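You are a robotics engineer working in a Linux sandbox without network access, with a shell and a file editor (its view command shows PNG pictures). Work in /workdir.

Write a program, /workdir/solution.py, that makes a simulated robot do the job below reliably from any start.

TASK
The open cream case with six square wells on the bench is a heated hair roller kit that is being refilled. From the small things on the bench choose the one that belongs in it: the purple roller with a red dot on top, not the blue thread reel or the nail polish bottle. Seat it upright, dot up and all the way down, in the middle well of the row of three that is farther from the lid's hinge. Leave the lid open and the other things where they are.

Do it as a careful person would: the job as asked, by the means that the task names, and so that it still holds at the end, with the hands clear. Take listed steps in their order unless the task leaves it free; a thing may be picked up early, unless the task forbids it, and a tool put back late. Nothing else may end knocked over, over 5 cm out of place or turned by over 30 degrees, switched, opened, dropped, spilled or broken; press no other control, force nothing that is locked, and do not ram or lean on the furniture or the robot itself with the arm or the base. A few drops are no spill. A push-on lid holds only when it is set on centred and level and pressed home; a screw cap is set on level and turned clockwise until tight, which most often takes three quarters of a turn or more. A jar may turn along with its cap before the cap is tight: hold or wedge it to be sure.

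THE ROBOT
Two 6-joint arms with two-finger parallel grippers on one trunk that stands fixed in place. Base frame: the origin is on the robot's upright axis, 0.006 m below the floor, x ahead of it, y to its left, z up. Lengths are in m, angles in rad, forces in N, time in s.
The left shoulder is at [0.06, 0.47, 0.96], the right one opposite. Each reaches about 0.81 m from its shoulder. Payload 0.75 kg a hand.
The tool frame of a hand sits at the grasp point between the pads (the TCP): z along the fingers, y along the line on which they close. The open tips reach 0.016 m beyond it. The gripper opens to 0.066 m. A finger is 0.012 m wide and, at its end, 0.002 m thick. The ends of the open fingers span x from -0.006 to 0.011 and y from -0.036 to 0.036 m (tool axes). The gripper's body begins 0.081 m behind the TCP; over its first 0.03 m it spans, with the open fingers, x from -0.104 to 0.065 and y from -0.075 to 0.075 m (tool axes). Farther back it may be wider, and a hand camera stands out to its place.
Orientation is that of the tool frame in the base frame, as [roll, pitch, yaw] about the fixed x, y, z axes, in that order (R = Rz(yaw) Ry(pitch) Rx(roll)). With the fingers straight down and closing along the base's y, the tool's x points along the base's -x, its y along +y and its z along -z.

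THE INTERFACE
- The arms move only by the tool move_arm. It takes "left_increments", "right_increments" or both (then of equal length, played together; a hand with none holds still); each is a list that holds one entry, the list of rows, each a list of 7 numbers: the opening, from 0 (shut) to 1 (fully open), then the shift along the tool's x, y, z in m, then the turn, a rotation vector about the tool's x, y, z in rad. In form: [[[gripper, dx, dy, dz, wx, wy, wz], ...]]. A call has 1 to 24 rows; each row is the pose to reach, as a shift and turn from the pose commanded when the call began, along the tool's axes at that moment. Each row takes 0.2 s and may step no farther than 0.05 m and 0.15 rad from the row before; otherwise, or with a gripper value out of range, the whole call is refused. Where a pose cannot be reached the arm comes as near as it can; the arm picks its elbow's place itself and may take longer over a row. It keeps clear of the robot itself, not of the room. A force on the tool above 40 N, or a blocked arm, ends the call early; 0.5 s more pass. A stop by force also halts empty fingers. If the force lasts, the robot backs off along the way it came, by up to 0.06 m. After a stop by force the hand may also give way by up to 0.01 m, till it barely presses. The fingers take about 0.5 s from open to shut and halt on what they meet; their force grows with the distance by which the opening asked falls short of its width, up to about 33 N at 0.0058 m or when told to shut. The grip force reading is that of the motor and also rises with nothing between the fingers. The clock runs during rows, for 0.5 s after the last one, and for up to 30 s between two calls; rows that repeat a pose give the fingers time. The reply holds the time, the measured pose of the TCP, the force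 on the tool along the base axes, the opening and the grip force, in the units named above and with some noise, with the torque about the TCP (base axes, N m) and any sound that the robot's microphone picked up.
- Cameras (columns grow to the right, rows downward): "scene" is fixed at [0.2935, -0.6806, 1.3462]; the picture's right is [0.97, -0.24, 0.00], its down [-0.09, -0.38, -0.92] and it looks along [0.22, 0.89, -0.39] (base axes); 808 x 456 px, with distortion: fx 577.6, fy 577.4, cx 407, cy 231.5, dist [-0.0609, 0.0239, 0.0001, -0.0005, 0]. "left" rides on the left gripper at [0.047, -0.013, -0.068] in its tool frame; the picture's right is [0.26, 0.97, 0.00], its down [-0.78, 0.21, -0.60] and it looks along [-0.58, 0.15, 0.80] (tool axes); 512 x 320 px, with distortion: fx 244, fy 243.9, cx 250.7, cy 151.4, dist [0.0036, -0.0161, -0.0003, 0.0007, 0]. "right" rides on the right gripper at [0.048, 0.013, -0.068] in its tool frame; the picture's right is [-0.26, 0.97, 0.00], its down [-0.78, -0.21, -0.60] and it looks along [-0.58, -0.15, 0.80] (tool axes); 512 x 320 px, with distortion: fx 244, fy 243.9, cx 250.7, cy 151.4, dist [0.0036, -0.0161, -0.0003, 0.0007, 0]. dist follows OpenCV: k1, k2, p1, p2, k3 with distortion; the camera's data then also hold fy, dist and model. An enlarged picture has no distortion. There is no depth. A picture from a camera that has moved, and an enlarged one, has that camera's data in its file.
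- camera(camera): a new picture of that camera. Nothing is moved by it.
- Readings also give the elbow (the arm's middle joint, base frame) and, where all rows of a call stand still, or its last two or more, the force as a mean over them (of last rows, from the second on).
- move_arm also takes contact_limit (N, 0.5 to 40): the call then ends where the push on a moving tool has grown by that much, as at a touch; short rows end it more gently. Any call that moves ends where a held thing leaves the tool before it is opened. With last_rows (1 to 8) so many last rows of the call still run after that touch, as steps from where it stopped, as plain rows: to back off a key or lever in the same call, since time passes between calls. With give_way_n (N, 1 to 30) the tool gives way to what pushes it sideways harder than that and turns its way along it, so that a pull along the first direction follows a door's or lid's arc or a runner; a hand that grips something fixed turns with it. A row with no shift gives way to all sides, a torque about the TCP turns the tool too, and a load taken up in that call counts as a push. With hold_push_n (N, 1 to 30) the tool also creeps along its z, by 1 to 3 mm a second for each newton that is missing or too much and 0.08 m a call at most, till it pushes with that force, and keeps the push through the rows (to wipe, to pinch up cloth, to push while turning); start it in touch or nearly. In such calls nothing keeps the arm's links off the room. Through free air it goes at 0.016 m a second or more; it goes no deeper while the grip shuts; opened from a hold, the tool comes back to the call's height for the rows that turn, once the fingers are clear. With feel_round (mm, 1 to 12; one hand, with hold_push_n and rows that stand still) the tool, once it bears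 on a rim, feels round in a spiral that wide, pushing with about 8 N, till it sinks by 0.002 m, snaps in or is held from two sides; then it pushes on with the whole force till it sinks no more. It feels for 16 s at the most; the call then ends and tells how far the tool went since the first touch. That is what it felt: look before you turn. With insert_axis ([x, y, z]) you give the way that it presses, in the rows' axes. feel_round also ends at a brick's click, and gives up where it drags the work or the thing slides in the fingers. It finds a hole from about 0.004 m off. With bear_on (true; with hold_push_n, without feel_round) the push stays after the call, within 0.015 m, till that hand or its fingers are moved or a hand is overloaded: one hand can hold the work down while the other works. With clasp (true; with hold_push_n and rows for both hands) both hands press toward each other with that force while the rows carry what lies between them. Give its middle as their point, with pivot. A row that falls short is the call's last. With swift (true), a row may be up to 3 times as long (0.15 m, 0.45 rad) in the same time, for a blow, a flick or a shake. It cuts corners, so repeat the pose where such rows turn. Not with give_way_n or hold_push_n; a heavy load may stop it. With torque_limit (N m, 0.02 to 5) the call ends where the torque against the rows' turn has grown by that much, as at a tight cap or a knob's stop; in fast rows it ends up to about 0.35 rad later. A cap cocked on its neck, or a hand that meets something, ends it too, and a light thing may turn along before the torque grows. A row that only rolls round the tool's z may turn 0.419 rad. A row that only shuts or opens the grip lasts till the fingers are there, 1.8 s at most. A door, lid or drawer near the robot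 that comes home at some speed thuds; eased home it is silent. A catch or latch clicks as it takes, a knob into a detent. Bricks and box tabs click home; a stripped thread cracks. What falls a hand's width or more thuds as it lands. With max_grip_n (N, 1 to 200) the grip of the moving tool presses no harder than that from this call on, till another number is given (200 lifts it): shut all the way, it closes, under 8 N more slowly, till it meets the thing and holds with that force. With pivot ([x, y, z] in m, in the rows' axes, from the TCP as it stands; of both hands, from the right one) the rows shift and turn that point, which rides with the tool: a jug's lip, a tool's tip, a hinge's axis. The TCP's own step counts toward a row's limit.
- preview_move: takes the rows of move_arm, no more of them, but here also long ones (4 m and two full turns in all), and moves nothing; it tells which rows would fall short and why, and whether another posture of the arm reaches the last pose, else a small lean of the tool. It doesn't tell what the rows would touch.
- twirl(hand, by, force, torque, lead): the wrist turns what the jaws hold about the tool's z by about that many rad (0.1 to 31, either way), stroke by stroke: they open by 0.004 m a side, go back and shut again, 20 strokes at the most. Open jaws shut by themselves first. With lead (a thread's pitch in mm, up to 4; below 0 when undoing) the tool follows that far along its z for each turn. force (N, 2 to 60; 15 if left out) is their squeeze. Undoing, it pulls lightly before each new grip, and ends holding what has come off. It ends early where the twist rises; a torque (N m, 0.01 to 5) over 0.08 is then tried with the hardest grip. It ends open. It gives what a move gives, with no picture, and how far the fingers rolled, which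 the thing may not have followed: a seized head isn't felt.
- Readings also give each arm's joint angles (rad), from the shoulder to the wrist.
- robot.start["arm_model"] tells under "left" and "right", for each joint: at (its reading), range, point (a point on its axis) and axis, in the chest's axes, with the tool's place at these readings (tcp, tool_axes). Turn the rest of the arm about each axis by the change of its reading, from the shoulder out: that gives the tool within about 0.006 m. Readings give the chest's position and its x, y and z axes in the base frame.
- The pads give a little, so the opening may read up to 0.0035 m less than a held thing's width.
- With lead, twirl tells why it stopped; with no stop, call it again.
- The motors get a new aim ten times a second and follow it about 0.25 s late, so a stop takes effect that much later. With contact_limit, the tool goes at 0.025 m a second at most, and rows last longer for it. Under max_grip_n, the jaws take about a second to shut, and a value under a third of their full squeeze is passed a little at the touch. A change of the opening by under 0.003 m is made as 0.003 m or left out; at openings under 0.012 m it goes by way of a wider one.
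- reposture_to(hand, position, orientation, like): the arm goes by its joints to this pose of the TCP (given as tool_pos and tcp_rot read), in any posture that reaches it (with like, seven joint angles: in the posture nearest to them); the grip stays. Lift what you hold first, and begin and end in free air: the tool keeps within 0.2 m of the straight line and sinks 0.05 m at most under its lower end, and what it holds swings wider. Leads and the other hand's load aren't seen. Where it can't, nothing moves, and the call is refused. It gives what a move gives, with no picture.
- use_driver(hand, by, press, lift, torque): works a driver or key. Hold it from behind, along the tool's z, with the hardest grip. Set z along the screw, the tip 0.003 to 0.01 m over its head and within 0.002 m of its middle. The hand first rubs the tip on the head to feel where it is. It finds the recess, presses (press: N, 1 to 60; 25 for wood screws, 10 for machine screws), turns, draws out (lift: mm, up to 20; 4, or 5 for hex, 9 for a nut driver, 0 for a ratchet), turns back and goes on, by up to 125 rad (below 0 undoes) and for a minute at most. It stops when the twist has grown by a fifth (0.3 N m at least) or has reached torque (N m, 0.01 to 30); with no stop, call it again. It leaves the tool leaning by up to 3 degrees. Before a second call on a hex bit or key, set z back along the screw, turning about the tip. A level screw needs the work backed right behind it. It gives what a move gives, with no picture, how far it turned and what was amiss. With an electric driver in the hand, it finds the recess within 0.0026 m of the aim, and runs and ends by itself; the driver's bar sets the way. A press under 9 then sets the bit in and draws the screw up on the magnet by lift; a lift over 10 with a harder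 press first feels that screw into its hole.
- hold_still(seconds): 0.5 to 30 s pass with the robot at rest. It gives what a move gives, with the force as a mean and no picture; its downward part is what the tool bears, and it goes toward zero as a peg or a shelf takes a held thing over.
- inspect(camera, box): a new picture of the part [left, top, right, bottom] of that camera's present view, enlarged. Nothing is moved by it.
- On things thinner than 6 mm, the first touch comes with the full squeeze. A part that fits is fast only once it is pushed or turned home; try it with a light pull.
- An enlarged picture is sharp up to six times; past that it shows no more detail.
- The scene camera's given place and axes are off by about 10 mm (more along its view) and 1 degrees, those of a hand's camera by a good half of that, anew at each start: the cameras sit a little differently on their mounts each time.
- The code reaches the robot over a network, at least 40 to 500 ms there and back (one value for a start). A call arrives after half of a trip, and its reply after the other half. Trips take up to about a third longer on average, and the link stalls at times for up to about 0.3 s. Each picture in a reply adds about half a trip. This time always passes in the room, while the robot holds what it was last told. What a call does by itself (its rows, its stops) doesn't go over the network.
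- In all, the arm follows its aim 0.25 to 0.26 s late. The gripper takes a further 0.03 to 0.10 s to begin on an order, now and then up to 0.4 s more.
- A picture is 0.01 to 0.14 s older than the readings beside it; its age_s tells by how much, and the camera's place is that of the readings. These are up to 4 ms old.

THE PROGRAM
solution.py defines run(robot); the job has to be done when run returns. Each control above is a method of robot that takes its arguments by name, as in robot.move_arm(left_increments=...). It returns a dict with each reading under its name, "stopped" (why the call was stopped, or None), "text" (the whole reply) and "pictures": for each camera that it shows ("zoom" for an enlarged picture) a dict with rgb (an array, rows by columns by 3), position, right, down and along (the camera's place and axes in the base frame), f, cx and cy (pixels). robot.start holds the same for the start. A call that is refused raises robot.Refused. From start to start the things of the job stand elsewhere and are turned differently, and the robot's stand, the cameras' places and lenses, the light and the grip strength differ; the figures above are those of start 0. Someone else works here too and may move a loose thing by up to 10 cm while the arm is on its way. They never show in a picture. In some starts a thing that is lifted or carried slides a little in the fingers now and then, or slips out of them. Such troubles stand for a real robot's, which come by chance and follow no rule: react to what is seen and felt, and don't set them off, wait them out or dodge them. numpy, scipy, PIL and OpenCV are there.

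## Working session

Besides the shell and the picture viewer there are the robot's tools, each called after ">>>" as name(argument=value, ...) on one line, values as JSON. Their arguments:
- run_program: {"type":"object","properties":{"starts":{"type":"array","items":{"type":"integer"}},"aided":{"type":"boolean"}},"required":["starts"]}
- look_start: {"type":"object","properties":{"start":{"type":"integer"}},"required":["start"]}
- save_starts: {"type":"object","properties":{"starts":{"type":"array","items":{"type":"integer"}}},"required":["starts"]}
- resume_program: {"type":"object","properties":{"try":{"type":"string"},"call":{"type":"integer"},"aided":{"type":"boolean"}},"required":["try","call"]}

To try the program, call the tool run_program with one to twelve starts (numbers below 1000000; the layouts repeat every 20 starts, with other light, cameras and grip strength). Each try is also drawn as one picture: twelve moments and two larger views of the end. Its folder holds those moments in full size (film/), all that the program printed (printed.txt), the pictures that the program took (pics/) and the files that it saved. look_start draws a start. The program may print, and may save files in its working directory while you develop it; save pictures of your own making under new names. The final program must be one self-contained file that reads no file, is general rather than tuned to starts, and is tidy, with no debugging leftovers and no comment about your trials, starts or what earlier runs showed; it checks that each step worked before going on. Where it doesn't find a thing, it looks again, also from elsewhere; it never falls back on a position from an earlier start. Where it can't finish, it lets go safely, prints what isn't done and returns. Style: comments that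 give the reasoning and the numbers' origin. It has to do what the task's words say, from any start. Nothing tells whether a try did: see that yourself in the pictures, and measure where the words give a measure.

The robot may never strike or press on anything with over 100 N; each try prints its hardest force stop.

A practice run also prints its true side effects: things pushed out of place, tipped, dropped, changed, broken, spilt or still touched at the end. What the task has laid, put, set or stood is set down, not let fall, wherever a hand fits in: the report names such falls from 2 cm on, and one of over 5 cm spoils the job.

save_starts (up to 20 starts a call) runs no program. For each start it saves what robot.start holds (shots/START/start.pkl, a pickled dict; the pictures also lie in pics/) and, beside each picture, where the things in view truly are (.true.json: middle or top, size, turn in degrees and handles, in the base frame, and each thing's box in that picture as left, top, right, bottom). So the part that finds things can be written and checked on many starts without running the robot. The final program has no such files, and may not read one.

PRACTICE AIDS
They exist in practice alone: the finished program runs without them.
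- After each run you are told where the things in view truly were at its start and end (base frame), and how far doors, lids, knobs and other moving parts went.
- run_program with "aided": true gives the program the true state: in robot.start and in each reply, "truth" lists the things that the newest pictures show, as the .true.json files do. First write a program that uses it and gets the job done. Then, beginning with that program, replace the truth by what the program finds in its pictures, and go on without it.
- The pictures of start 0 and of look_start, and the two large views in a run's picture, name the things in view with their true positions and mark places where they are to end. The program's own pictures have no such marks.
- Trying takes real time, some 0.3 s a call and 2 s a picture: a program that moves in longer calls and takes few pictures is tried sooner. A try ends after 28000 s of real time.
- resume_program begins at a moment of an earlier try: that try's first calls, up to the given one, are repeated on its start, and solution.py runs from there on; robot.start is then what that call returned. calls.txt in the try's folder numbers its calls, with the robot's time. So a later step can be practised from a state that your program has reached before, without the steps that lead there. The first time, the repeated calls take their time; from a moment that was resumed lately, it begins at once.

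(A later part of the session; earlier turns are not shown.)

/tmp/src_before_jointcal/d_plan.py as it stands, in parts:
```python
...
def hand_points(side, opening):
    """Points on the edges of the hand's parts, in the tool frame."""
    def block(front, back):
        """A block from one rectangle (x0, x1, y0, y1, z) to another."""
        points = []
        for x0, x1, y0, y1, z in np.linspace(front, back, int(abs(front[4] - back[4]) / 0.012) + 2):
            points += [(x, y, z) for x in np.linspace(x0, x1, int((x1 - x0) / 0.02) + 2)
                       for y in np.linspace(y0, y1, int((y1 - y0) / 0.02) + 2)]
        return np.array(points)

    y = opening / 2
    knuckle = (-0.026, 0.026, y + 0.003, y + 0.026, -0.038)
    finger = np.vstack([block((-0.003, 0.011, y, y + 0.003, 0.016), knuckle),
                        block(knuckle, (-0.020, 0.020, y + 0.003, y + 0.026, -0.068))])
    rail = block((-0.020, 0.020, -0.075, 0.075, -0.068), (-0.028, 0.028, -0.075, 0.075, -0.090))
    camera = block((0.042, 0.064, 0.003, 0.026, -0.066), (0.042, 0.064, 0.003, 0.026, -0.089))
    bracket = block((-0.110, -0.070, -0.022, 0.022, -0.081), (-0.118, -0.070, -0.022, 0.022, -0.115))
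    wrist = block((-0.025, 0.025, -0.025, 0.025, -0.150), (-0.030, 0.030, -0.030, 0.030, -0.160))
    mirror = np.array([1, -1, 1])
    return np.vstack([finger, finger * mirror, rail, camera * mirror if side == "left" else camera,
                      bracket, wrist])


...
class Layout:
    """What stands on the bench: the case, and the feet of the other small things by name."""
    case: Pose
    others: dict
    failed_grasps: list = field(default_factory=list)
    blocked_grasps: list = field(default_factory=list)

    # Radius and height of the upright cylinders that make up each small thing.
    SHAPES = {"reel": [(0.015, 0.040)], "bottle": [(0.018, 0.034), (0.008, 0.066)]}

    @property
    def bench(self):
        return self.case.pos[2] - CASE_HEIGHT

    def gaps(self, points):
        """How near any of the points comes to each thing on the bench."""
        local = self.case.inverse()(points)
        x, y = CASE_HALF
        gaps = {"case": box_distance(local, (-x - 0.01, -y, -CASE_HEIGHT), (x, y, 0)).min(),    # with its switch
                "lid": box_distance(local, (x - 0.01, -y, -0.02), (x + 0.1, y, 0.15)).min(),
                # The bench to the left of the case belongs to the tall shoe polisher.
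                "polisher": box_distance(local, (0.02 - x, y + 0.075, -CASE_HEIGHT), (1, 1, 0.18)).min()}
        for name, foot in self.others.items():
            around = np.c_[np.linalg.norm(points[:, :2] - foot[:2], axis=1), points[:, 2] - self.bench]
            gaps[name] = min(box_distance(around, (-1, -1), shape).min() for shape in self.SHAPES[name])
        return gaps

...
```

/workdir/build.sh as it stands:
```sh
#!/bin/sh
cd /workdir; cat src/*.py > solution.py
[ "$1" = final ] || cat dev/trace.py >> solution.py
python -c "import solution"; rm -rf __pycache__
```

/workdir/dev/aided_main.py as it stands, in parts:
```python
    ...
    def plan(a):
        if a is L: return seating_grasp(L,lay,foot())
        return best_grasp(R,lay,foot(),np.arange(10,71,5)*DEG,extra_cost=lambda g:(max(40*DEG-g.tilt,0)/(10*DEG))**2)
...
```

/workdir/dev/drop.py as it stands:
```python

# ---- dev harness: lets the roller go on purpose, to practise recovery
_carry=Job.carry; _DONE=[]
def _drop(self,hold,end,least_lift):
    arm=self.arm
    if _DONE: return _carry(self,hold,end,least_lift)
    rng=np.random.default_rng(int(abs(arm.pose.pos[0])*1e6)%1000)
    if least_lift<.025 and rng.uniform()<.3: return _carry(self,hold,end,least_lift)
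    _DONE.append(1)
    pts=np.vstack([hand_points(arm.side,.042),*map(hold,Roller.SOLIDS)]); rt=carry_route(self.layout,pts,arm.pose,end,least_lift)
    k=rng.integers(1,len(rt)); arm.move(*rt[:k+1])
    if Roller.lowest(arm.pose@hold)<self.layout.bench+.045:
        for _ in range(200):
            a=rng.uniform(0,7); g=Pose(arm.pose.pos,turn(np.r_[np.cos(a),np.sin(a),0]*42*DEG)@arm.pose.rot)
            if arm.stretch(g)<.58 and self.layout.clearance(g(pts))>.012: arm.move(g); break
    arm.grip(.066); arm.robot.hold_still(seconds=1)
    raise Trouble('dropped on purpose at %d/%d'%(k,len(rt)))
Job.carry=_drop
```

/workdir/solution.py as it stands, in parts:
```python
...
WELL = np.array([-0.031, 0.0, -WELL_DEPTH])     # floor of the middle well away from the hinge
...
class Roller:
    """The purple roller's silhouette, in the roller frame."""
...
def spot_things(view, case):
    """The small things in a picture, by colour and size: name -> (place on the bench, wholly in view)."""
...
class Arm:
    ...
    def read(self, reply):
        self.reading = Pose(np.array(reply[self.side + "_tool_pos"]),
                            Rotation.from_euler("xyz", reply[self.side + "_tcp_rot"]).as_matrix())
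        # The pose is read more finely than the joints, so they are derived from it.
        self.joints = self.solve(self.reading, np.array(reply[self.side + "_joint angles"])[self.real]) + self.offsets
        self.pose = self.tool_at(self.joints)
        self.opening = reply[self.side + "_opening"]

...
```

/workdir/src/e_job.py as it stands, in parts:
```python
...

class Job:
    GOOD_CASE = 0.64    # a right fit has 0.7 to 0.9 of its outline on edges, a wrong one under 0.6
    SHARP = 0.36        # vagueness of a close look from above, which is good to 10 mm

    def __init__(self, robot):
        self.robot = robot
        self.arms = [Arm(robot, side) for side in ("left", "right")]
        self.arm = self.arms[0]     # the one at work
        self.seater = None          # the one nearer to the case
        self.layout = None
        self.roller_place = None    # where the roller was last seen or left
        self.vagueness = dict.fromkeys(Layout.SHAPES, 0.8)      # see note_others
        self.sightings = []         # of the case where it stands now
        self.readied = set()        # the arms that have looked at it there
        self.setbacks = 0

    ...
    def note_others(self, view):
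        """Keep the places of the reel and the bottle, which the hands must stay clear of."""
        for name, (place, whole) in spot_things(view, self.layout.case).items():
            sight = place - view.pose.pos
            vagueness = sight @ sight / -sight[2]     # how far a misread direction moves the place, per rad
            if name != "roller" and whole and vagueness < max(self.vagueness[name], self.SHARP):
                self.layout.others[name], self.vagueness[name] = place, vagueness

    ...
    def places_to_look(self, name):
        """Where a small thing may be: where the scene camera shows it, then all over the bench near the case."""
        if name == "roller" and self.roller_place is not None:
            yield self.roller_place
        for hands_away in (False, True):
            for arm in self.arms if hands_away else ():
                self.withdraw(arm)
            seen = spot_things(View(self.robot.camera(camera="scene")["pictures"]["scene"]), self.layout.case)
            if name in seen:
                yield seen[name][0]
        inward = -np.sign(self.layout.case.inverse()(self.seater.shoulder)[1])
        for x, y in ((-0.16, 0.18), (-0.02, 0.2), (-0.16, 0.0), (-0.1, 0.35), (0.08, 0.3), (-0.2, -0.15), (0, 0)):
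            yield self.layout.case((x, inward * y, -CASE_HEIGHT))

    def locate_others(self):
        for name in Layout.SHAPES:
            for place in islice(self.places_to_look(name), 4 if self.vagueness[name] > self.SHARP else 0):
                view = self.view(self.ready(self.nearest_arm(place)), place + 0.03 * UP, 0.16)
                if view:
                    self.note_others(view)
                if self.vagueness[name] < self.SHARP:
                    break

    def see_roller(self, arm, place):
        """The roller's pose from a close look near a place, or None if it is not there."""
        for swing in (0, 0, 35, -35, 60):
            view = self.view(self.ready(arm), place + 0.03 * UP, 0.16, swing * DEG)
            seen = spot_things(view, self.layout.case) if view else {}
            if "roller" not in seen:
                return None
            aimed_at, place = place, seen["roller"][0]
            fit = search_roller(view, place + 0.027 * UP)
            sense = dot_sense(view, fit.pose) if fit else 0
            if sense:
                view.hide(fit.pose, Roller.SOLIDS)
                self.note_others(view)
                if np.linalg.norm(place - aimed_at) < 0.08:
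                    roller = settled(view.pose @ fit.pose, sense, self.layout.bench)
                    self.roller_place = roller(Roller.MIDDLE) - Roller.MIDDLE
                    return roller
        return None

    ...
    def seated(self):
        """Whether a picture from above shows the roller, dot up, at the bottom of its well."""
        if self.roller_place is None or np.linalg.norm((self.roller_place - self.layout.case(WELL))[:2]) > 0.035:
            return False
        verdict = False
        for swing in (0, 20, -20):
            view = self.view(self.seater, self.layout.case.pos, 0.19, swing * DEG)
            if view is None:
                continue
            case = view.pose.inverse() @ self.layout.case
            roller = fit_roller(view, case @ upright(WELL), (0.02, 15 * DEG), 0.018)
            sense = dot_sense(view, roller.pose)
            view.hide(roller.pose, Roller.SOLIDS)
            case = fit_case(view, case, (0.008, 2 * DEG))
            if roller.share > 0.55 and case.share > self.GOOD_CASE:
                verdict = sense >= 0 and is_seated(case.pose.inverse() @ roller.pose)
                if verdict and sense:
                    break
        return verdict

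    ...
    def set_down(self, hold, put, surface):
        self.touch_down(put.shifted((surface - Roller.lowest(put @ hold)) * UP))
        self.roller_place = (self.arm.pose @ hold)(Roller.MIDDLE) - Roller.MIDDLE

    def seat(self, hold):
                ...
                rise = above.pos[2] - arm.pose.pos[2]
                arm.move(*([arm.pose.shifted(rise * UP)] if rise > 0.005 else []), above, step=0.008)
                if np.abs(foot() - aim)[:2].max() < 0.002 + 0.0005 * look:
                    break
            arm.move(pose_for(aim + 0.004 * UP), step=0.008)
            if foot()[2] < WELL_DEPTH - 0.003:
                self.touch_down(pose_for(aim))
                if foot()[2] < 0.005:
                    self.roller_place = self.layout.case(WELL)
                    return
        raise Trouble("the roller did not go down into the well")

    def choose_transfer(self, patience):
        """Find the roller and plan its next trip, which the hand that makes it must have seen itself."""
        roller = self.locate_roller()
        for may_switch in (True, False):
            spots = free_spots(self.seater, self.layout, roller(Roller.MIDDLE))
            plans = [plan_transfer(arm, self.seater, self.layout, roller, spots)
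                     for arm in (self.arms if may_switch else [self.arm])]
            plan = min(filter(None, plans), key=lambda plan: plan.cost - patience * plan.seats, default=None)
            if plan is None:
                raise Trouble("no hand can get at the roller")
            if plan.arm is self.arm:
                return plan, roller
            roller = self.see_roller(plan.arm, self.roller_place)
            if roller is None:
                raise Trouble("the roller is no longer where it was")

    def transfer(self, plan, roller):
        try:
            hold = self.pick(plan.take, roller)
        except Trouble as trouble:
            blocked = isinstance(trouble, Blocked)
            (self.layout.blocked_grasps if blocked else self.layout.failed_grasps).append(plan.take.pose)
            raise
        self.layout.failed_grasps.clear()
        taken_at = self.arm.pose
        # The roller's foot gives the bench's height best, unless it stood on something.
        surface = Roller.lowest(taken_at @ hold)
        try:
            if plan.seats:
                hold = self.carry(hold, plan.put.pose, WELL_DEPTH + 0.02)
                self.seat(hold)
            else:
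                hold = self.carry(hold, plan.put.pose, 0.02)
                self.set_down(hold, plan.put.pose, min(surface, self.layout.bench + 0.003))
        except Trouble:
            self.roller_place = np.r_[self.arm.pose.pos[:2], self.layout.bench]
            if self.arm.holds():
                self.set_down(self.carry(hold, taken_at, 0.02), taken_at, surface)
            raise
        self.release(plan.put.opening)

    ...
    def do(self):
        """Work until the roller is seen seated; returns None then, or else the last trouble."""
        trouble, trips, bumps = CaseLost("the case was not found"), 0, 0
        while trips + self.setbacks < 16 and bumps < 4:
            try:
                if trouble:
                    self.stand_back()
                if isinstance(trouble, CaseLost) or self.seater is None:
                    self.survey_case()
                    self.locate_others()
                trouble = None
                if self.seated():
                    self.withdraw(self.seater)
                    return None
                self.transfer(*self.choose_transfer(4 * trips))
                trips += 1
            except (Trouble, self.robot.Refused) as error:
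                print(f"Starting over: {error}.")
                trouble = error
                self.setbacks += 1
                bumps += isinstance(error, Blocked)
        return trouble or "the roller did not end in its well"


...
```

View /workdir/runs/017_start151/film.png

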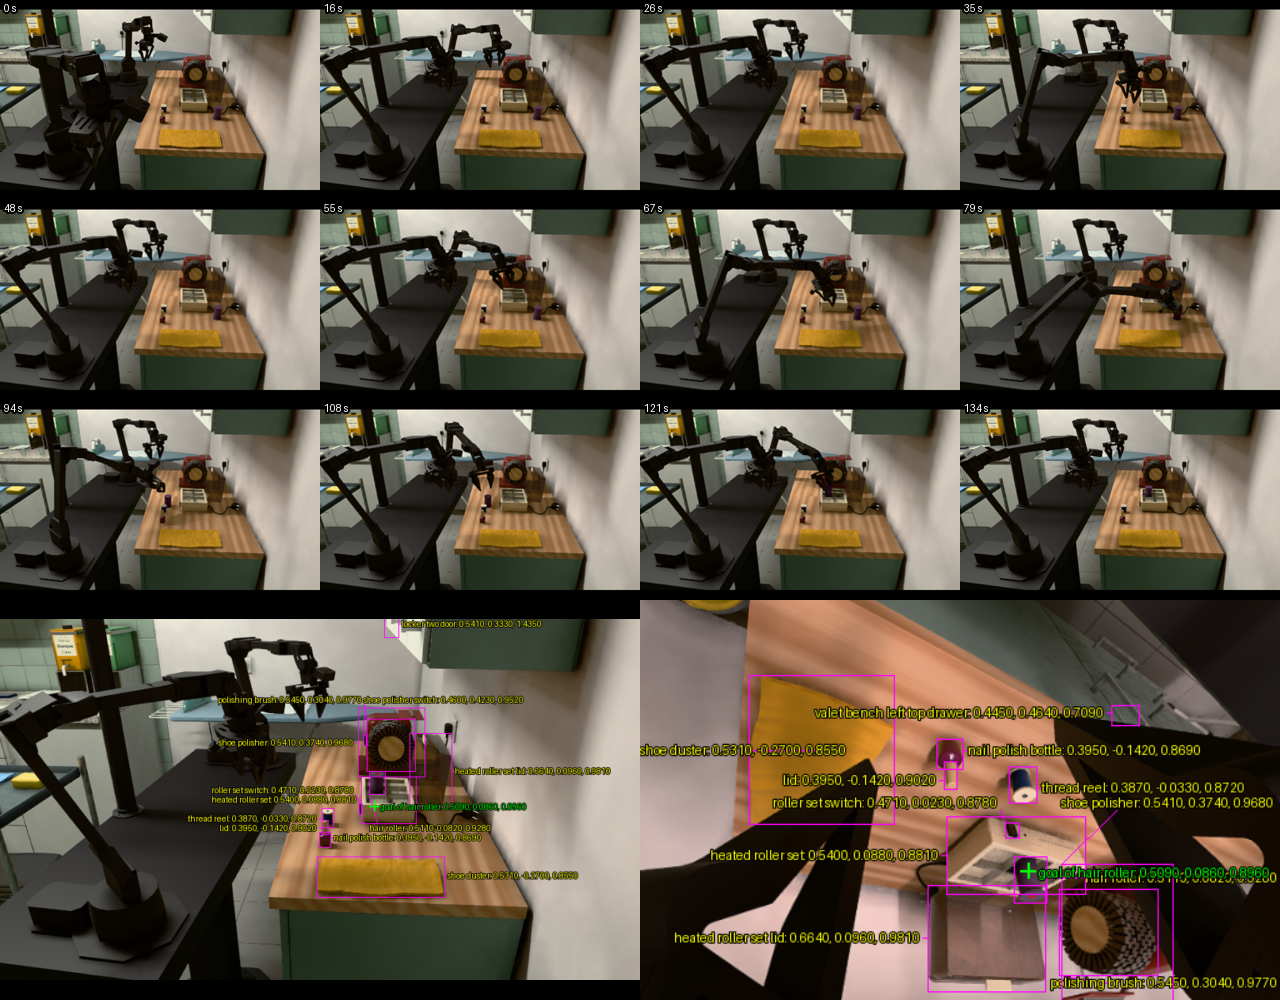

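```bash
cd /workdir && cp -r src /tmp/src_017 && python - <<'EOF'
import re
def edit(path, pairs):
    s=open(path).read()
    for a,b in pairs:
        assert s.count(a)==1,(path,a,s.count(a))
        s=s.replace(a,b)
    open(path,'w').write(s)

edit('src/e_job.py',[
("        self.roller_place = None    # where the roller was last seen or left\n",
 "        self.last_place = {}        # where a hand last saw or left each small thing\n"),
('''        """Keep the places of the reel and the bottle, which the hands must stay clear of."""
        for name, (place, whole) in spot_things(view, self.layout.case).items():
''','''        """Keep the best places of the reel and the bottle, which the hands must stay clear of."""
        for name, (place, whole) in spot_things(view, self.layout.case).items():
            self.last_place[name] = place
'''),
('''        """Where a small thing may be: where the scene camera shows it, then all over the bench near the case."""
        if name == "roller" and self.roller_place is not None:
            yield self.roller_place
        for hands_away in (False, True):
''','''        """Where a small thing may be: at its last place, where the scene camera shows it, or round the case.

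        The scene camera comes second because it sees the bench at a flat angle, where a degree makes 40 mm.
        """
        for hands_away in (False, True):
            if name in self.last_place:
                yield self.last_place[name]
'''),
('''        inward = -np.sign(''','''        # These views overlap, and cover the bench in front of the case and on the other arm's side of it.
        inward = -np.sign('''),
("                    self.roller_place = roller(Roller.MIDDLE) - Roller.MIDDLE\n",
 "                    self.last_place[\"roller\"] = roller(Roller.MIDDLE) - Roller.MIDDLE\n"),
('''        if self.roller_place is None or np.linalg.norm((self.roller_place - self.layout.case(WELL))[:2]) > 0.035:
''','''        place = self.last_place.get("roller")
        if place is None or np.linalg.norm((place - self.layout.case(WELL))[:2]) > 0.035:
'''),
("        self.roller_place = (self.arm.pose @ hold)(Roller.MIDDLE) - Roller.MIDDLE\n",
 "        self.last_place[\"roller\"] = (self.arm.pose @ hold)(Roller.MIDDLE) - Roller.MIDDLE\n"),
("                    self.roller_place = self.layout.case(WELL)\n","                    self.last_place[\"roller\"] = self.layout.case(WELL)\n"),
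("self.see_roller(plan.arm, self.roller_place)","self.see_roller(plan.arm, self.last_place[\"roller\"])"),
("            self.roller_place = np.r_[","            self.last_place[\"roller\"] = np.r_["),
('''class Job:
''','''class Job:
    """Looks, plans and moves in rounds, each starting from what the cameras show then."""

'''),
('''    def locate_others(self):
''','''    def locate_others(self):
        """Get a sharp look at the reel and at the bottle, in four views each at the most."""
'''),
('''    def transfer(self, plan, roller):
''','''    def transfer(self, plan, roller):
        """Make one trip. If it fails with the roller still in the hand, the roller goes back where it was."""
'''),
('''        while trips + self.setbacks < 16 and bumps < 4:
''','''        # The job takes one or two trips and a dropped roller up to three more; bumping on would only do harm.
        while trips + self.setbacks < 16 and bumps < 4:
'''),
])
edit('src/d_plan.py',[
('''    """Points on the edges of the hand's parts, in the tool frame."""
''','''    """Points on the hand's parts in the tool frame, by the gripper's given sizes and its pictures."""
'''),
("    # Radius and height of the upright cylinders that make up each small thing.\n",
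 "    # Radius and height of the upright cylinders that make up each small thing, as measured in pictures.\n"),
('''                "lid": box''','''                # The lid is as deep as the case and stands open by about 90 to 100 degrees.
                "lid": box'''),
])
EOF
grep -n roller_place src/*.py; ./build.sh final; python -m pyflakes solution.py; python -m pycodestyle --max-line-length=120 solution.py; awk 'length>120{print FILENAME": "FNR}' solution.py
python - <<'EOF'
import ast,re
s=open('/workdir/solution.py').read(); t=ast.parse(s)
names=set()
for n in ast.walk(t):
    if isinstance(n,(ast.FunctionDef,ast.ClassDef)): names.add(n.name)
    elif isinstance(n,ast.Name) and isinstance(n.ctx,ast.Store): names.add(n.id)
    elif isinstance(n,ast.Attribute) and isinstance(n.ctx,ast.Store): names.add(n.attr)
    elif isinstance(n,ast.alias): names.add(n.asname or n.name)
used={n.id for n in ast.walk(t) if isinstance(n,ast.Name) and isinstance(n.ctx,ast.Load)}|{n.attr for n in ast.walk(t) if isinstance(n,ast.Attribute) and isinstance(n.ctx,ast.Load)}
print('unused',names-used)
for f in ast.walk(t):
    if isinstance(f,ast.FunctionDef):
        st={n.id for n in ast.walk(f) if isinstance(n,ast.Name) and isinstance(n.ctx,ast.Store)}|{a.arg for a in f.args.args}
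        ld={n.id for n in ast.walk(f) if isinstance(n,ast.Name) and isinstance(n.ctx,ast.Load)}
        if st-ld-{'_'}: print(f.name,st-ld-{'_'})
print(len(re.findall(r'\n{4,}',s)), len(re.findall(r' +\n',s)))
EOF
./build.sh; cat dev/drop.py >> solution.py
```

```text
unused {'__call__', '__init__', '__matmul__', '_'}
strength {'outline'}
strength {'outline'}
0 0
python3.13: No module named pyflakes
python3.13: No module named pycodestyle
```

>>> run_program(starts=[160,162,165,167,170,171,174,177])

```text
start 160: the program ran to its end; ended at 234 s after 122 calls; force stops 0; side effects: none; picture: runs/018_start160/film.png
truly, at the start (base frame, m): hair roller middle [0.549, -0.137, 0.888], turned -27.0 degrees; roller set front middle well top [0.598, 0.078, 0.9], turned -94.0 degrees; thread reel middle [0.462, -0.023, 0.876], turned 176.0 degrees; lid middle [0.455, -0.133, 0.906], turned 176.0 degrees; roller set switch middle [0.553, 0.021, 0.881], turned to -0.0 degrees (shut 0.0, open 16.0); nail polish bottle middle [0.455, -0.133, 0.873], turned 176.0 degrees; heated roller set middle [0.629, 0.076, 0.885], turned -94.0 degrees
truly, at the end (base frame, m): hair roller middle [0.6, 0.078, 0.932], turned -46.0 degrees; roller set front middle well top [0.598, 0.078, 0.9], turned -94.0 degrees; lid middle [0.455, -0.133, 0.906], turned 176.0 degrees; nail polish bottle middle [0.455, -0.133, 0.873], turned 176.0 degrees; shoe polisher switch middle [0.594, 0.419, 0.955], turned to -0.0 degrees (shut 0.0, open 16.0); thread reel middle [0.462, -0.023, 0.876], turned 176.0 degrees; polishing brush middle [0.663, 0.29, 0.981], turned to 0.0 degrees (shut 0.0, open 360.0); shoe duster middle [0.573, -0.277, 0.859], its own corners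 [[0.707, -0.212, 0.86], [0.45, -0.203, 0.859], [0.441, -0.335, 0.859], [0.698, -0.343, 0.861]], 100% lying open; shoe polisher middle [0.667, 0.36, 0.972], turned -94.0 degrees; roller set switch middle [0.553, 0.021, 0.881], turned to -0.0 degrees (shut 0.0, open 16.0); heated roller set middle [0.629, 0.076, 0.885], turned -94.0 degrees
truly, parts that move: roller set switch turns from 0 (shut) to 16 (open) degrees: -0 at the start, -0 to -0 on the way, -0 at the end; polishing brush turns from 0 (shut) to 360 (open) degrees: 0 at the start, 0 to 0 on the way, 0 at the end; heated roller set lid turns from 0 (shut) to 100 (open) degrees: 88.6 at the start, 88.6 to 88.6 on the way, 88.6 at the end; locker three door turns from 0 (shut) to 88 (open) degrees: 0 at the start, 0 to 0 on the way, 0 at the end; shoe polisher switch turns from 0 (shut) to 16 (open) degrees: -0 at the start, -0 to -0 on the way, -0 at the end; valet bench left top drawer slides from 0 (shut) to 320 (open) mm: 0 at the start, 0 to 0 on the way, 0 at the end
Starting over: dropped on purpose at 11/12.
Starting over: the roller slipped out of the fingers.
The roller is seated in the front middle well.

start 162: the program ran to its end; ended at 132 s after 65 calls; force stops 0; side effects: none; picture: runs/018_start162/film.png
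truly, at the start (base frame, m): hair roller middle [0.615, -0.139, 0.873], turned 8.0 degrees; roller set front middle well top [0.505, 0.104, 0.885], turned -91.0 degrees; lid middle [0.37, -0.113, 0.891], turned 179.0 degrees; nail polish bottle middle [0.37, -0.113, 0.858], turned 179.0 degrees; thread reel middle [0.373, -0.003, 0.861], turned 179.0 degrees; shoe duster middle [0.495, -0.252, 0.844], its own corners [[0.625, -0.181, 0.846], [0.368, -0.183, 0.844], [0.365, -0.315, 0.844], [0.622, -0.313, 0.846]], 100% lying open; roller set switch middle [0.461, 0.045, 0.867], turned to -0.0 degrees (shut 0.0, open 16.0); heated roller set middle [0.535, 0.104, 0.87], turned -91.0 degrees; polishing brush middle [0.56, 0.318, 0.966], turned to 0.0 degrees (shut 0.0, open 360.0); heated roller set lid middle [0.654, 0.101, 0.974], turned to 89.5 degrees (shut 0.0, open 100.0); locker four door middle [0.547, -0.173, 1.424], turned to 0.0 degrees (shut 0.0, open 88.0)
truly, at the end (base frame, m): hair roller middle [0.507, 0.103, 0.917], turned 96.0 degrees; roller set front middle well top [0.505, 0.104, 0.885], turned -91.0 degrees; lid middle [0.37, -0.113, 0.891], turned 179.0 degrees; nail polish bottle middle [0.37, -0.113, 0.858], turned 179.0 degrees; shoe polisher switch middle [0.486, 0.445, 0.941], turned to -0.0 degrees (shut 0.0, open 16.0); polishing brush middle [0.56, 0.318, 0.966], turned to 0.0 degrees (shut 0.0, open 360.0); shoe duster middle [0.495, -0.252, 0.844], its own corners [[0.625, -0.181, 0.846], [0.368, -0.183, 0.844], [0.365, -0.315, 0.844], [0.622, -0.313, 0.846]], 100% lying open; thread reel middle [0.373, -0.003, 0.861], turned 179.0 degrees; shoe polisher middle [0.562, 0.388, 0.957], turned -91.0 degrees; roller set switch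 middle [0.461, 0.045, 0.867], turned to -0.0 degrees (shut 0.0, open 16.0); heated roller set middle [0.535, 0.104, 0.87], turned -91.0 degrees; heated roller set lid middle [0.654, 0.101, 0.974], turned to 89.5 degrees (shut 0.0, open 100.0); valet bench left top drawer middle [0.474, 0.487, 0.698], slid to 0.0 (shut 0.0, open 0.32)
truly, parts that move: roller set switch turns from 0 (shut) to 16 (open) degrees: -0 at the start, -0 to -0 on the way, -0 at the end; polishing brush turns from 0 (shut) to 360 (open) degrees: 0 at the start, 0 to 0 on the way, 0 at the end; heated roller set lid turns from 0 (shut) to 100 (open) degrees: 89.5 at the start, 89.5 to 89.5 on the way, 89.5 at the end; locker four door turns from 0 (shut) to 88 (open) degrees: 0 at the start, 0 to 0 on the way, 0 at the end; shoe polisher switch turns from 0 (shut) to 16 (open) degrees: -0 at the start, -0 to -0 on the way, -0 at the end; valet bench left top drawer slides from 0 (shut) to 320 (open) mm: 0 at the start, 0 to 0 on the way, 0 at the end
Starting over: dropped on purpose at 5/13.
The roller is seated in the front middle well.

start 165: the program ran to its end; ended at 177 s after 96 calls; force stops 0; side effects: none; picture: runs/018_start165/film.png
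truly, at the start (base frame, m): hair roller middle [0.639, -0.029, 0.883], turned 26.0 degrees; roller set front middle well top [0.548, 0.131, 0.895], turned -84.0 degrees; lid middle [0.443, -0.101, 0.901], turned -174.0 degrees; thread reel middle [0.431, 0.008, 0.871], turned -174.0 degrees; nail polish bottle middle [0.443, -0.101, 0.868], turned -174.0 degrees; roller set switch middle [0.513, 0.067, 0.877], turned to -0.0 degrees (shut 0.0, open 16.0); heated roller set middle [0.579, 0.134, 0.88], turned -84.0 degrees; polishing brush middle [0.576, 0.35, 0.976], turned to 0.0 degrees (shut 0.0, open 360.0); shoe polisher switch middle [0.486, 0.466, 0.951], turned to -0.0 degrees (shut 0.0, open 16.0); heated roller set lid middle [0.707, 0.148, 0.976], turned to 98.0 degrees (shut 0.0, open 100.0); shoe duster middle [0.584, -0.224, 0.854], its own corners [[0.704, -0.136, 0.856], [0.45, -0.171, 0.854], [0.464, -0.303, 0.854], [0.718, -0.267, 0.856]], 100% lying open; shoe polisher middle [0.569, 0.42, 0.968], turned -84.0 degrees
truly, at the end (base frame, m): hair roller middle [0.55, 0.13, 0.927], turned -49.0 degrees; roller set front middle well top [0.548, 0.131, 0.895], turned -84.0 degrees; shoe polisher switch middle [0.486, 0.466, 0.951], turned to -0.0 degrees (shut 0.0, open 16.0); polishing brush middle [0.576, 0.35, 0.976], turned to 0.0 degrees (shut 0.0, open 360.0); lid middle [0.443, -0.101, 0.901], turned -174.0 degrees; nail polish bottle middle [0.443, -0.101, 0.868], turned -174.0 degrees; shoe polisher middle [0.569, 0.42, 0.968], turned -84.0 degrees; thread reel middle [0.431, 0.008, 0.871], turned -174.0 degrees; roller set switch middle [0.513, 0.067, 0.877], turned to -0.0 degrees (shut 0.0, open 16.0); heated roller set middle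 [0.579, 0.134, 0.88], turned -84.0 degrees; shoe duster middle [0.584, -0.224, 0.854], its own corners [[0.704, -0.136, 0.856], [0.45, -0.171, 0.854], [0.464, -0.303, 0.854], [0.718, -0.267, 0.856]], 100% lying open; heated roller set lid middle [0.708, 0.148, 0.976], turned to 98.1 degrees (shut 0.0, open 100.0)
truly, parts that move: roller set switch turns from 0 (shut) to 16 (open) degrees: -0 at the start, -0 to -0 on the way, -0 at the end; polishing brush turns from 0 (shut) to 360 (open) degrees: 0 at the start, 0 to 0 on the way, 0 at the end; shoe polisher switch turns from 0 (shut) to 16 (open) degrees: -0 at the start, -0 to -0 on the way, -0 at the end; heated roller set lid turns from 0 (shut) to 100 (open) degrees: 98 at the start, 98 to 98.1 on the way, 98.1 at the end; valet bench left top drawer slides from 0 (shut) to 320 (open) mm: 0 at the start, 0 to 0 on the way, 0 at the end
Starting over: dropped on purpose at 12/14.
Starting over: the roller slipped out of the fingers.
The roller is seated in the front middle well.

start 167: the program ran to its end; ended at 266 s after 138 calls; force stops 0; side effects: none; picture: runs/018_start167/film.png
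truly, at the start (base frame, m): hair roller middle [0.476, -0.051, 0.874], turned -110.0 degrees; roller set front middle well top [0.526, 0.119, 0.886], turned -91.0 degrees; lid middle [0.394, -0.1, 0.893], turned 179.0 degrees; nail polish bottle middle [0.394, -0.1, 0.859], turned 179.0 degrees; thread reel middle [0.395, 0.01, 0.862], turned 179.0 degrees; roller set switch middle [0.483, 0.059, 0.868], turned to -0.0 degrees (shut 0.0, open 16.0); polishing brush middle [0.578, 0.333, 0.967], turned to 0.0 degrees (shut 0.0, open 360.0); shoe duster middle [0.52, -0.238, 0.845], its own corners [[0.65, -0.165, 0.847], [0.393, -0.17, 0.845], [0.392, -0.303, 0.846], [0.649, -0.297, 0.847]], 100% lying open; heated roller set middle [0.556, 0.118, 0.871], turned -91.0 degrees; shoe polisher switch middle [0.502, 0.459, 0.942], turned to -0.0 degrees (shut 0.0, open 16.0); locker three door middle [0.574, 0.102, 1.426], turned to 0.0 degrees (shut 0.0, open 88.0); heated roller set lid middle [0.68, 0.117, 0.972], turned to 93.4 degrees (shut 0.0, open 100.0); shoe polisher middle [0.579, 0.403, 0.959], turned -91.0 degrees; locker two door middle [0.576, 0.362, 1.426], turned to 0.0 degrees (shut 0.0, open 88.0)
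truly, at the end (base frame, m): hair roller middle [0.529, 0.118, 0.918], turned -114.0 degrees; roller set front middle well top [0.526, 0.119, 0.886], turned -91.0 degrees; lid middle [0.394, -0.1, 0.893], turned 179.0 degrees; nail polish bottle middle [0.394, -0.1, 0.859], turned 179.0 degrees; polishing brush middle [0.578, 0.333, 0.967], turned to 0.0 degrees (shut 0.0, open 360.0); shoe polisher middle [0.579, 0.403, 0.959], turned -91.0 degrees; shoe duster middle [0.52, -0.238, 0.845], its own corners [[0.65, -0.165, 0.847], [0.393, -0.17, 0.845], [0.392, -0.303, 0.846], [0.649, -0.297, 0.847]], 100% lying open; thread reel middle [0.395, 0.01, 0.862], turned 179.0 degrees; roller set switch middle [0.483, 0.059, 0.868], turned to -0.0 degrees (shut 0.0, open 16.0); heated roller set middle [0.556, 0.118, 0.871], turned -91.0 degrees; heated roller set lid middle [0.68, 0.117, 0.972], turned to 93.6 degrees (shut 0.0, open 100.0)
truly, parts that move: roller set switch turns from 0 (shut) to 16 (open) degrees: -0 at the start, -0 to -0 on the way, -0 at the end; polishing brush turns from 0 (shut) to 360 (open) degrees: 0 at the start, 0 to 0 on the way, 0 at the end; shoe polisher switch turns from 0 (shut) to 16 (open) degrees: -0 at the start, -0 to -0 on the way, -0 at the end; locker three door turns from 0 (shut) to 88 (open) degrees: 0 at the start, 0 to 0 on the way, 0 at the end; heated roller set lid turns from 0 (shut) to 100 (open) degrees: 93.4 at the start, 93.4 to 93.6 on the way, 93.6 at the end; locker two door turns from 0 (shut) to 88 (open) degrees: 0 at the start, 0 to 0 on the way, 0 at the end; valet bench right door turns from 0 (shut) to 100 (open) degrees: 0 at the start, 0 to 0 on the way, 0 at the end
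Starting over: dropped on purpose at 10/12.
Starting over: the roller slipped out of the fingers.
Starting over: the roller is no longer where it was.
The roller is seated in the front middle well.

start 170: the program ran to its end; ended at 333 s after 147 calls; force stops 0; side effects: none; picture: runs/018_start170/film.png
truly, at the start (base frame, m): hair roller middle [0.622, -0.095, 0.873], turned -131.0 degrees; roller set front middle well top [0.51, 0.091, 0.885], turned -88.0 degrees; lid middle [0.39, -0.134, 0.891], turned -178.0 degrees; nail polish bottle middle [0.39, -0.134, 0.858], turned -178.0 degrees; thread reel middle [0.385, -0.024, 0.861], turned -178.0 degrees; roller set switch middle [0.471, 0.029, 0.867], turned to -0.0 degrees (shut 0.0, open 16.0); polishing brush middle [0.552, 0.308, 0.966], turned to 0.0 degrees (shut 0.0, open 360.0); heated roller set middle [0.541, 0.092, 0.87], turned -88.0 degrees; shoe duster middle [0.522, -0.266, 0.844], its own corners [[0.648, -0.186, 0.846], [0.392, -0.204, 0.844], [0.397, -0.336, 0.844], [0.653, -0.318, 0.846]], 100% lying open; shoe polisher middle [0.55, 0.378, 0.958], turned -88.0 degrees; heated roller set lid middle [0.669, 0.097, 0.967], turned to 97.3 degrees (shut 0.0, open 100.0); locker three door middle [0.559, 0.077, 1.425], turned to 0.0 degrees (shut 0.0, open 88.0)
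truly, at the end (base frame, m): hair roller middle [0.582, -0.033, 0.862], turned -87.0 degrees; roller set front middle well top [0.51, 0.091, 0.885], turned -88.0 degrees; thread reel middle [0.385, -0.024, 0.861], turned -178.0 degrees; lid middle [0.39, -0.134, 0.891], turned -178.0 degrees; roller set switch middle [0.471, 0.029, 0.867], turned to -0.0 degrees (shut 0.0, open 16.0); nail polish bottle middle [0.39, -0.134, 0.858], turned -178.0 degrees; shoe polisher switch middle [0.47, 0.43, 0.941], turned to -0.0 degrees (shut 0.0, open 16.0); heated roller set middle [0.541, 0.092, 0.87], turned -88.0 degrees; polishing brush middle [0.552, 0.308, 0.966], turned to 0.0 degrees (shut 0.0, open 360.0); shoe polisher middle [0.55, 0.378, 0.958], turned -88.0 degrees; heated roller set lid middle [0.669, 0.097, 0.967], turned to 97.4 degrees (shut 0.0, open 100.0); shoe duster middle [0.522, -0.266, 0.844], its own corners [[0.648, -0.186, 0.846], [0.392, -0.204, 0.844], [0.397, -0.336, 0.844], [0.653, -0.318, 0.846]], 100% lying open; heated roller set cord middle [0.677, 0.016, 0.852]; locker three door middle [0.559, 0.077, 1.425], turned to 0.0 degrees (shut 0.0, open 88.0); heated roller set plug middle [0.78, 0.045, 0.858], turned -27.0 degrees
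truly, parts that move: roller set switch turns from 0 (shut) to 16 (open) degrees: -0 at the start, -0 to -0 on the way, -0 at the end; polishing brush turns from 0 (shut) to 360 (open) degrees: 0 at the start, 0 to 0 on the way, 0 at the end; heated roller set lid turns from 0 (shut) to 100 (open) degrees: 97.3 at the start, 97.3 to 97.4 on the way, 97.4 at the end; locker three door turns from 0 (shut) to 88 (open) degrees: 0 at the start, 0 to 0 on the way, 0 at the end; locker two door turns from 0 (shut) to 88 (open) degrees: 0 at the start, 0 to 0 on the way, 0 at the end; valet bench left top drawer slides from 0 (shut) to 320 (open) mm: 0 at the start, 0 to 0 on the way, 0 at the end; shoe polisher switch turns from 0 (shut) to 16 (open) degrees: -0 at the start, -0 to -0 on the way, -0 at the end; locker four door turns from 0 (shut) to 88 (open) degrees: 0 at the start, 0 to 0 on the way, 0 at the end
Starting over: dropped on purpose at 4/16.
Starting over: no hand can get at the roller.
Starting over: no hand can get at the roller.
Starting over: no hand can get at the roller.
Starting over: no hand can get at the roller.
Starting over: no hand can get at the roller.
Starting over: no hand can get at the roller.
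Starting over: no hand can get at the roller.
Starting over: no hand can get at the roller.
Starting over: the roller is no longer where it was.
Starting over: no hand can get at the roller.
Starting over: the roller is no longer where it was.
Starting over: no hand can get at the roller.
Starting over: the roller is no longer where it was.
Starting over: the roller is no longer where it was.
Starting over: no hand can get at the roller.
Not done: the roller is not seated in its well (no hand can get at the roller).

start 171: the program ran to its end; ended at 495 s after 240 calls; force stops 0; side effects: nail polish tipped; nail polish was pushed out of place; picture: runs/018_start171/film.png
truly, at the start (base frame, m): hair roller middle [0.664, -0.065, 0.884], turned -13.0 degrees; roller set front middle well top [0.509, 0.086, 0.896], turned -86.0 degrees; lid middle [0.395, -0.142, 0.902], turned -176.0 degrees; nail polish bottle middle [0.395, -0.142, 0.869], turned -176.0 degrees; thread reel middle [0.387, -0.032, 0.872], turned -176.0 degrees; roller set switch middle [0.471, 0.023, 0.878], turned to -0.0 degrees (shut 0.0, open 16.0); heated roller set middle [0.54, 0.088, 0.881], turned -86.0 degrees; polishing brush middle [0.545, 0.304, 0.977], turned to 0.0 degrees (shut 0.0, open 360.0); shoe duster middle [0.531, -0.27, 0.855], its own corners [[0.655, -0.187, 0.857], [0.399, -0.212, 0.855], [0.408, -0.344, 0.855], [0.663, -0.319, 0.857]], 100% lying open; shoe polisher switch middle [0.46, 0.423, 0.952], turned to -0.0 degrees (shut 0.0, open 16.0); heated roller set lid middle [0.664, 0.096, 0.981], turned to 93.9 degrees (shut 0.0, open 100.0); shoe polisher middle [0.541, 0.374, 0.968], turned -86.0 degrees
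truly, at the end (base frame, m): hair roller middle [0.511, 0.082, 0.928], turned -9.0 degrees; roller set front middle well top [0.509, 0.086, 0.896], turned -86.0 degrees; lid middle [0.323, -0.159, 0.865], turned 65.0 degrees; shoe polisher switch middle [0.46, 0.423, 0.952], turned to -0.0 degrees (shut 0.0, open 16.0); nail polish bottle middle [0.355, -0.152, 0.866], turned 65.0 degrees; polishing brush middle [0.545, 0.304, 0.977], turned to 0.0 degrees (shut 0.0, open 360.0); shoe polisher middle [0.541, 0.374, 0.968], turned -86.0 degrees; thread reel middle [0.38, -0.022, 0.872], turned -180.0 degrees; shoe duster middle [0.531, -0.27, 0.855], its own corners [[0.655, -0.187, 0.856], [0.399, -0.212, 0.855], [0.407, -0.344, 0.855], [0.663, -0.319, 0.857]], 100% lying open; heated roller set middle [0.54, 0.088, 0.881], turned -86.0 degrees; roller set switch middle [0.471, 0.023, 0.878], turned to -0.0 degrees (shut 0.0, open 16.0); heated roller set lid middle [0.664, 0.096, 0.981], turned to 94.0 degrees (shut 0.0, open 100.0); valet bench left top drawer middle [0.445, 0.464, 0.709], slid to 0.0 (shut 0.0, open 0.32); locker two door middle [0.541, 0.333, 1.435], turned to 0.0 degrees (shut 0.0, open 88.0)
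truly, parts that move: roller set switch turns from 0 (shut) to 16 (open) degrees: -0 at the start, -0 to -0 on the way, -0 at the end; polishing brush turns from 0 (shut) to 360 (open) degrees: 0 at the start, 0 to 0 on the way, 0 at the end; shoe polisher switch turns from 0 (shut) to 16 (open) degrees: -0 at the start, -0 to -0 on the way, -0 at the end; heated roller set lid turns from 0 (shut) to 100 (open) degrees: 93.9 at the start, 93.9 to 94 on the way, 94 at the end; locker three door turns from 0 (shut) to 88 (open) degrees: 0 at the start, 0 to 0 on the way, 0 at the end; locker two door turns from 0 (shut) to 88 (open) degrees: 0 at the start, 0 to 0 on the way, 0 at the end; valet bench left top drawer slides from 0 (shut) to 320 (open) mm: 0 at the start, 0 to 0 on the way, 0 at the end; locker four door turns from 0 (shut) to 88 (open) degrees: 0 at the start, 0 to 0 on the way, 0 at the end
Starting over: dropped on purpose at 3/17.
Starting over: no hand can get at the roller.
Starting over: no hand can get at the roller.
Starting over: the roller slipped out of the fingers.
Starting over: the left arm fell short.
Starting over: the roller slipped out of the fingers.
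Starting over: the roller slipped out of the fingers.
Starting over: the roller slipped out of the fingers.
The roller is seated in the front middle well.

start 174: the program ran to its end; ended at 124 s after 54 calls; force stops 0; side effects: none; picture: runs/018_start174/film.png
truly, at the start (base frame, m): hair roller middle [0.463, -0.049, 0.89], turned -179.0 degrees; roller set front middle well top [0.512, 0.095, 0.902], turned -93.0 degrees; lid middle [0.372, -0.118, 0.908], turned 177.0 degrees; nail polish bottle middle [0.372, -0.118, 0.875], turned 177.0 degrees; thread reel middle [0.377, -0.008, 0.878], turned 177.0 degrees; roller set switch middle [0.467, 0.037, 0.884], turned to -0.0 degrees (shut 0.0, open 16.0); heated roller set middle [0.542, 0.094, 0.887], turned -93.0 degrees; shoe duster middle [0.492, -0.261, 0.861], its own corners [[0.625, -0.193, 0.863], [0.368, -0.188, 0.861], [0.361, -0.32, 0.861], [0.618, -0.324, 0.863]], 100% lying open; polishing brush middle [0.572, 0.308, 0.983], turned to 0.0 degrees (shut 0.0, open 360.0); heated roller set lid middle [0.664, 0.088, 0.989], turned to 92.2 degrees (shut 0.0, open 100.0); shoe polisher switch middle [0.501, 0.436, 0.958], turned to -0.0 degrees (shut 0.0, open 16.0)
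truly, at the end (base frame, m): hair roller middle [0.512, 0.097, 0.934], turned -5.0 degrees; roller set front middle well top [0.512, 0.095, 0.902], turned -93.0 degrees; lid middle [0.372, -0.118, 0.908], turned 177.0 degrees; nail polish bottle middle [0.372, -0.118, 0.875], turned 177.0 degrees; shoe polisher switch middle [0.501, 0.436, 0.958], turned to -0.0 degrees (shut 0.0, open 16.0); polishing brush middle [0.572, 0.308, 0.983], turned to 0.0 degrees (shut 0.0, open 360.0); shoe duster middle [0.492, -0.261, 0.861], its own corners [[0.625, -0.193, 0.863], [0.368, -0.188, 0.861], [0.361, -0.32, 0.861], [0.618, -0.324, 0.863]], 100% lying open; thread reel middle [0.377, -0.008, 0.878], turned 177.0 degrees; shoe polisher middle [0.576, 0.378, 0.975], turned -93.0 degrees; roller set switch middle [0.467, 0.037, 0.884], turned to -0.0 degrees (shut 0.0, open 16.0); heated roller set middle [0.542, 0.094, 0.887], turned -93.0 degrees; heated roller set lid middle [0.664, 0.088, 0.989], turned to 92.3 degrees (shut 0.0, open 100.0)
truly, parts that move: roller set switch turns from 0 (shut) to 16 (open) degrees: -0 at the start, -0 to -0 on the way, -0 at the end; polishing brush turns from 0 (shut) to 360 (open) degrees: 0 at the start, 0 to 0 on the way, 0 at the end; heated roller set lid turns from 0 (shut) to 100 (open) degrees: 92.2 at the start, 92.2 to 92.3 on the way, 92.3 at the end; shoe polisher switch turns from 0 (shut) to 16 (open) degrees: -0 at the start, -0 to -0 on the way, -0 at the end; locker three door turns from 0 (shut) to 88 (open) degrees: 0 at the start, 0 to 0 on the way, 0 at the end
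Starting over: dropped on purpose at 7/10.
The roller is seated in the front middle well.

start 177: the program ran to its end; ended at 121 s after 66 calls; force stops 0; side effects: none; picture: runs/018_start177/film.png
truly, at the start (base frame, m): hair roller middle [0.515, -0.063, 0.884], turned 35.0 degrees; roller set front middle well top [0.555, 0.087, 0.896], turned -97.0 degrees; lid middle [0.4, -0.116, 0.902], turned 173.0 degrees; nail polish bottle middle [0.4, -0.116, 0.869], turned 173.0 degrees; thread reel middle [0.413, -0.007, 0.872], turned 173.0 degrees; roller set switch middle [0.506, 0.033, 0.877], turned to -0.0 degrees (shut 0.0, open 16.0); shoe duster middle [0.51, -0.267, 0.855], its own corners [[0.647, -0.208, 0.856], [0.391, -0.186, 0.855], [0.375, -0.317, 0.855], [0.631, -0.339, 0.857]], 100% lying open; heated roller set middle [0.585, 0.084, 0.881], turned -97.0 degrees; polishing brush middle [0.631, 0.295, 0.977], turned to 0.0 degrees (shut 0.0, open 360.0)
truly, at the end (base frame, m): hair roller middle [0.556, 0.086, 0.928], turned 45.0 degrees; roller set front middle well top [0.555, 0.087, 0.896], turned -97.0 degrees; lid middle [0.4, -0.116, 0.902], turned 173.0 degrees; nail polish bottle middle [0.4, -0.116, 0.869], turned 173.0 degrees; shoe polisher switch middle [0.568, 0.428, 0.951], turned to -0.0 degrees (shut 0.0, open 16.0); shoe duster middle [0.51, -0.267, 0.855], its own corners [[0.647, -0.208, 0.856], [0.391, -0.186, 0.855], [0.375, -0.317, 0.855], [0.631, -0.339, 0.857]], 100% lying open; polishing brush middle [0.631, 0.295, 0.977], turned to 0.0 degrees (shut 0.0, open 360.0); thread reel middle [0.413, -0.007, 0.872], turned 173.0 degrees; roller set switch middle [0.506, 0.033, 0.877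], turned to -0.0 degrees (shut 0.0, open 16.0); shoe polisher middle [0.639, 0.364, 0.968], turned -97.0 degrees; heated roller set middle [0.585, 0.084, 0.881], turned -97.0 degrees
truly, parts that move: roller set switch turns from 0 (shut) to 16 (open) degrees: -0 at the start, -0 to -0 on the way, -0 at the end; polishing brush turns from 0 (shut) to 360 (open) degrees: 0 at the start, 0 to 0 on the way, 0 at the end; heated roller set lid turns from 0 (shut) to 100 (open) degrees: 100 at the start, 100 to 100 on the way, 100 at the end; shoe polisher switch turns from 0 (shut) to 16 (open) degrees: -0 at the start, -0 to -0 on the way, -0 at the end; locker three door turns from 0 (shut) to 88 (open) degrees: 0 at the start, 0 to 0 on the way, 0 at the end; locker four door turns from 0 (shut) to 88 (open) degrees: 0 at the start, 0 to 0 on the way, 0 at the end; valet bench left top drawer slides from 0 (shut) to 320 (open) mm: 0 at the start, 0 to 0 on the way, 0 at the end
Starting over: dropped on purpose at 1/7.
Starting over: the roller is no longer where it was.
The roller is seated in the front middle well.
```

```bash
cd /workdir && for s in 160 165 167; do echo == $s; grep -n -B7 -m1 'slipped' runs/018_start$s/trace.txt | cut -c1-130; done; echo == 171; grep -n -E 'PLAN|^!|GRIP' runs/018_start171/trace.txt | cut -c1-130
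```

```text
== 160
99-PLAN left seats 1.0+1.2 t40 0.066 [595 80 946] {'reel': [463, -21], 'bottle': [456, -130]}
100-move l [450 100 955] t40 s435 err [ 0.3 0.1 -0.1]
101-#31 ['pick'] roller 0.94 0.78 [478. 79.1 851.4] [ 0.1 -0.4]
102-move l [476 80 903] t40 s452 err [-1.2 -0.2 -0.6]
103-#32 ['pick'] roller 0.92 0.95 [476.7 79.9 852.7] [ 0.2 -0.5]
104-GRIP left 0.0 0.04
105-#33 ['pick'] roller 0.94 0.68 [477. 78.5 852.7] [0.5 0.2]
106:! move the roller slipped out of the fingers
== 165
69-#22 ['pick'] roller 0.96 0.79 [490.4 108.9 871.3] [-57.2 3.4]
70-move l [439 111 874] t40 s435 err [-1. 1.5 -2.9]
71-#23 ['pick'] roller 0.86 0.78 [490.4 108.4 872.6] [-57.2 3.1]
72-move l [439 111 875] t40 s436 err [ 0.4 -0.2 0.2]
73-#24 ['pick'] roller 0.90 0.82 [490.1 108.2 873.1] [-57.2 3.2]
74-GRIP left 0.0 0.0406
75-#25 ['pick'] roller 0.93 0.67 [490. 107.8 872.6] [-57.2 3.4]
76:! move the roller slipped out of the fingers
== 167
70-#22 ['pick'] roller 0.89 0.84 [502.8 110.3 899.9] [ 0.7 -0.7]
71-move l [502 110 952] t25 s515 err [ 0.2 1.2 -2.3]
72-#23 ['pick'] roller 0.95 1.00 [503.1 109.5 900.7] [ 1.1 -0.9]
73-move l [503 109 952] t25 s516 err [-0.3 -0.4 0.4]
74-#24 ['pick'] roller 0.93 1.00 [503.2 109.3 900.5] [ 1. -0.9]
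75-GRIP left 0.0 0.0399
76-#25 ['pick'] roller 0.92 0.70 [502.8 108.8 900.7] [ 2.6 -1.4]
77:! move the roller slipped out of the fingers
== 171
20:PLAN right bench 5.8+19.6 t49 0.066 [403 52 893] {'reel': [387, -30], 'bottle': [399, -142]}
27:GRIP right 0.0 0.04
31:GRIP right 0.066 0.066
37:! choose_transfer no hand can get at the roller
42:! choose_transfer no hand can get at the roller
48:PLAN right bench 145.1+79.5 t43 0.05 [421 -81 875] {'reel': [387, -30], 'bottle': [399, -142]}
57:GRIP right 0.0 0.0396
65:GRIP right 0.056 0.0564
83:PLAN right bench 23.1+24.7 t35 0.066 [401 12 878] {'reel': [385, -32], 'bottle': [399, -142]}
88:GRIP right 0.0 0.04
90:! move the roller slipped out of the fingers
91:! carry the roller slipped out of the fingers
97:PLAN right bench 38.3+86.3 t49 0.066 [409 -73 873] {'reel': [385, -32], 'bottle': [399, -142]}
104:GRIP right 0.0 0.0396
112:GRIP right 0.066 0.0656
119:PLAN left seats 7.1+5.2 t40 0.066 [503 89 945] {'reel': [385, -32], 'bottle': [399, -142]}
130:GRIP left 0.0 0.0396
134:! move the left arm fell short
135:! carry the left arm fell short
142:GRIP left 0.056 0.0554
165:PLAN right bench 8.8+15.4 t40 0.066 [406 -93 897] {'reel': [378, -22], 'bottle': [352, -147]}
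170:GRIP right 0.0 0.0396
172:! move the roller slipped out of the fingers
173:! carry the roller slipped out of the fingers
191:PLAN right bench 9.5+14.9 t40 0.066 [403 67 901] {'reel': [378, -22], 'bottle': [352, -146]}
196:GRIP right 0.0 0.0406
198:! move the roller slipped out of the fingers
199:! carry the roller slipped out of the fingers
217:PLAN right bench 9.4+14.9 t40 0.066 [403 63 901] {'reel': [378, -22], 'bottle': [352, -146]}
224:GRIP right 0.0 0.0396
226:! move the roller slipped out of the fingers
227:! carry the roller slipped out of the fingers
242:PLAN right bench 8.9+18.7 t30 0.066 [406 -90 905] {'reel': [378, -22], 'bottle': [352, -146]}
249:GRIP right 0.0 0.0396
257:GRIP right 0.066 0.0655
264:PLAN left seats 2.8+0.8 t35 0.066 [504 88 945] {'reel': [377, -22], 'bottle': [352, -146]}
275:GRIP left 0.0 0.0406
296:GRIP left 0.066 0.0656
```

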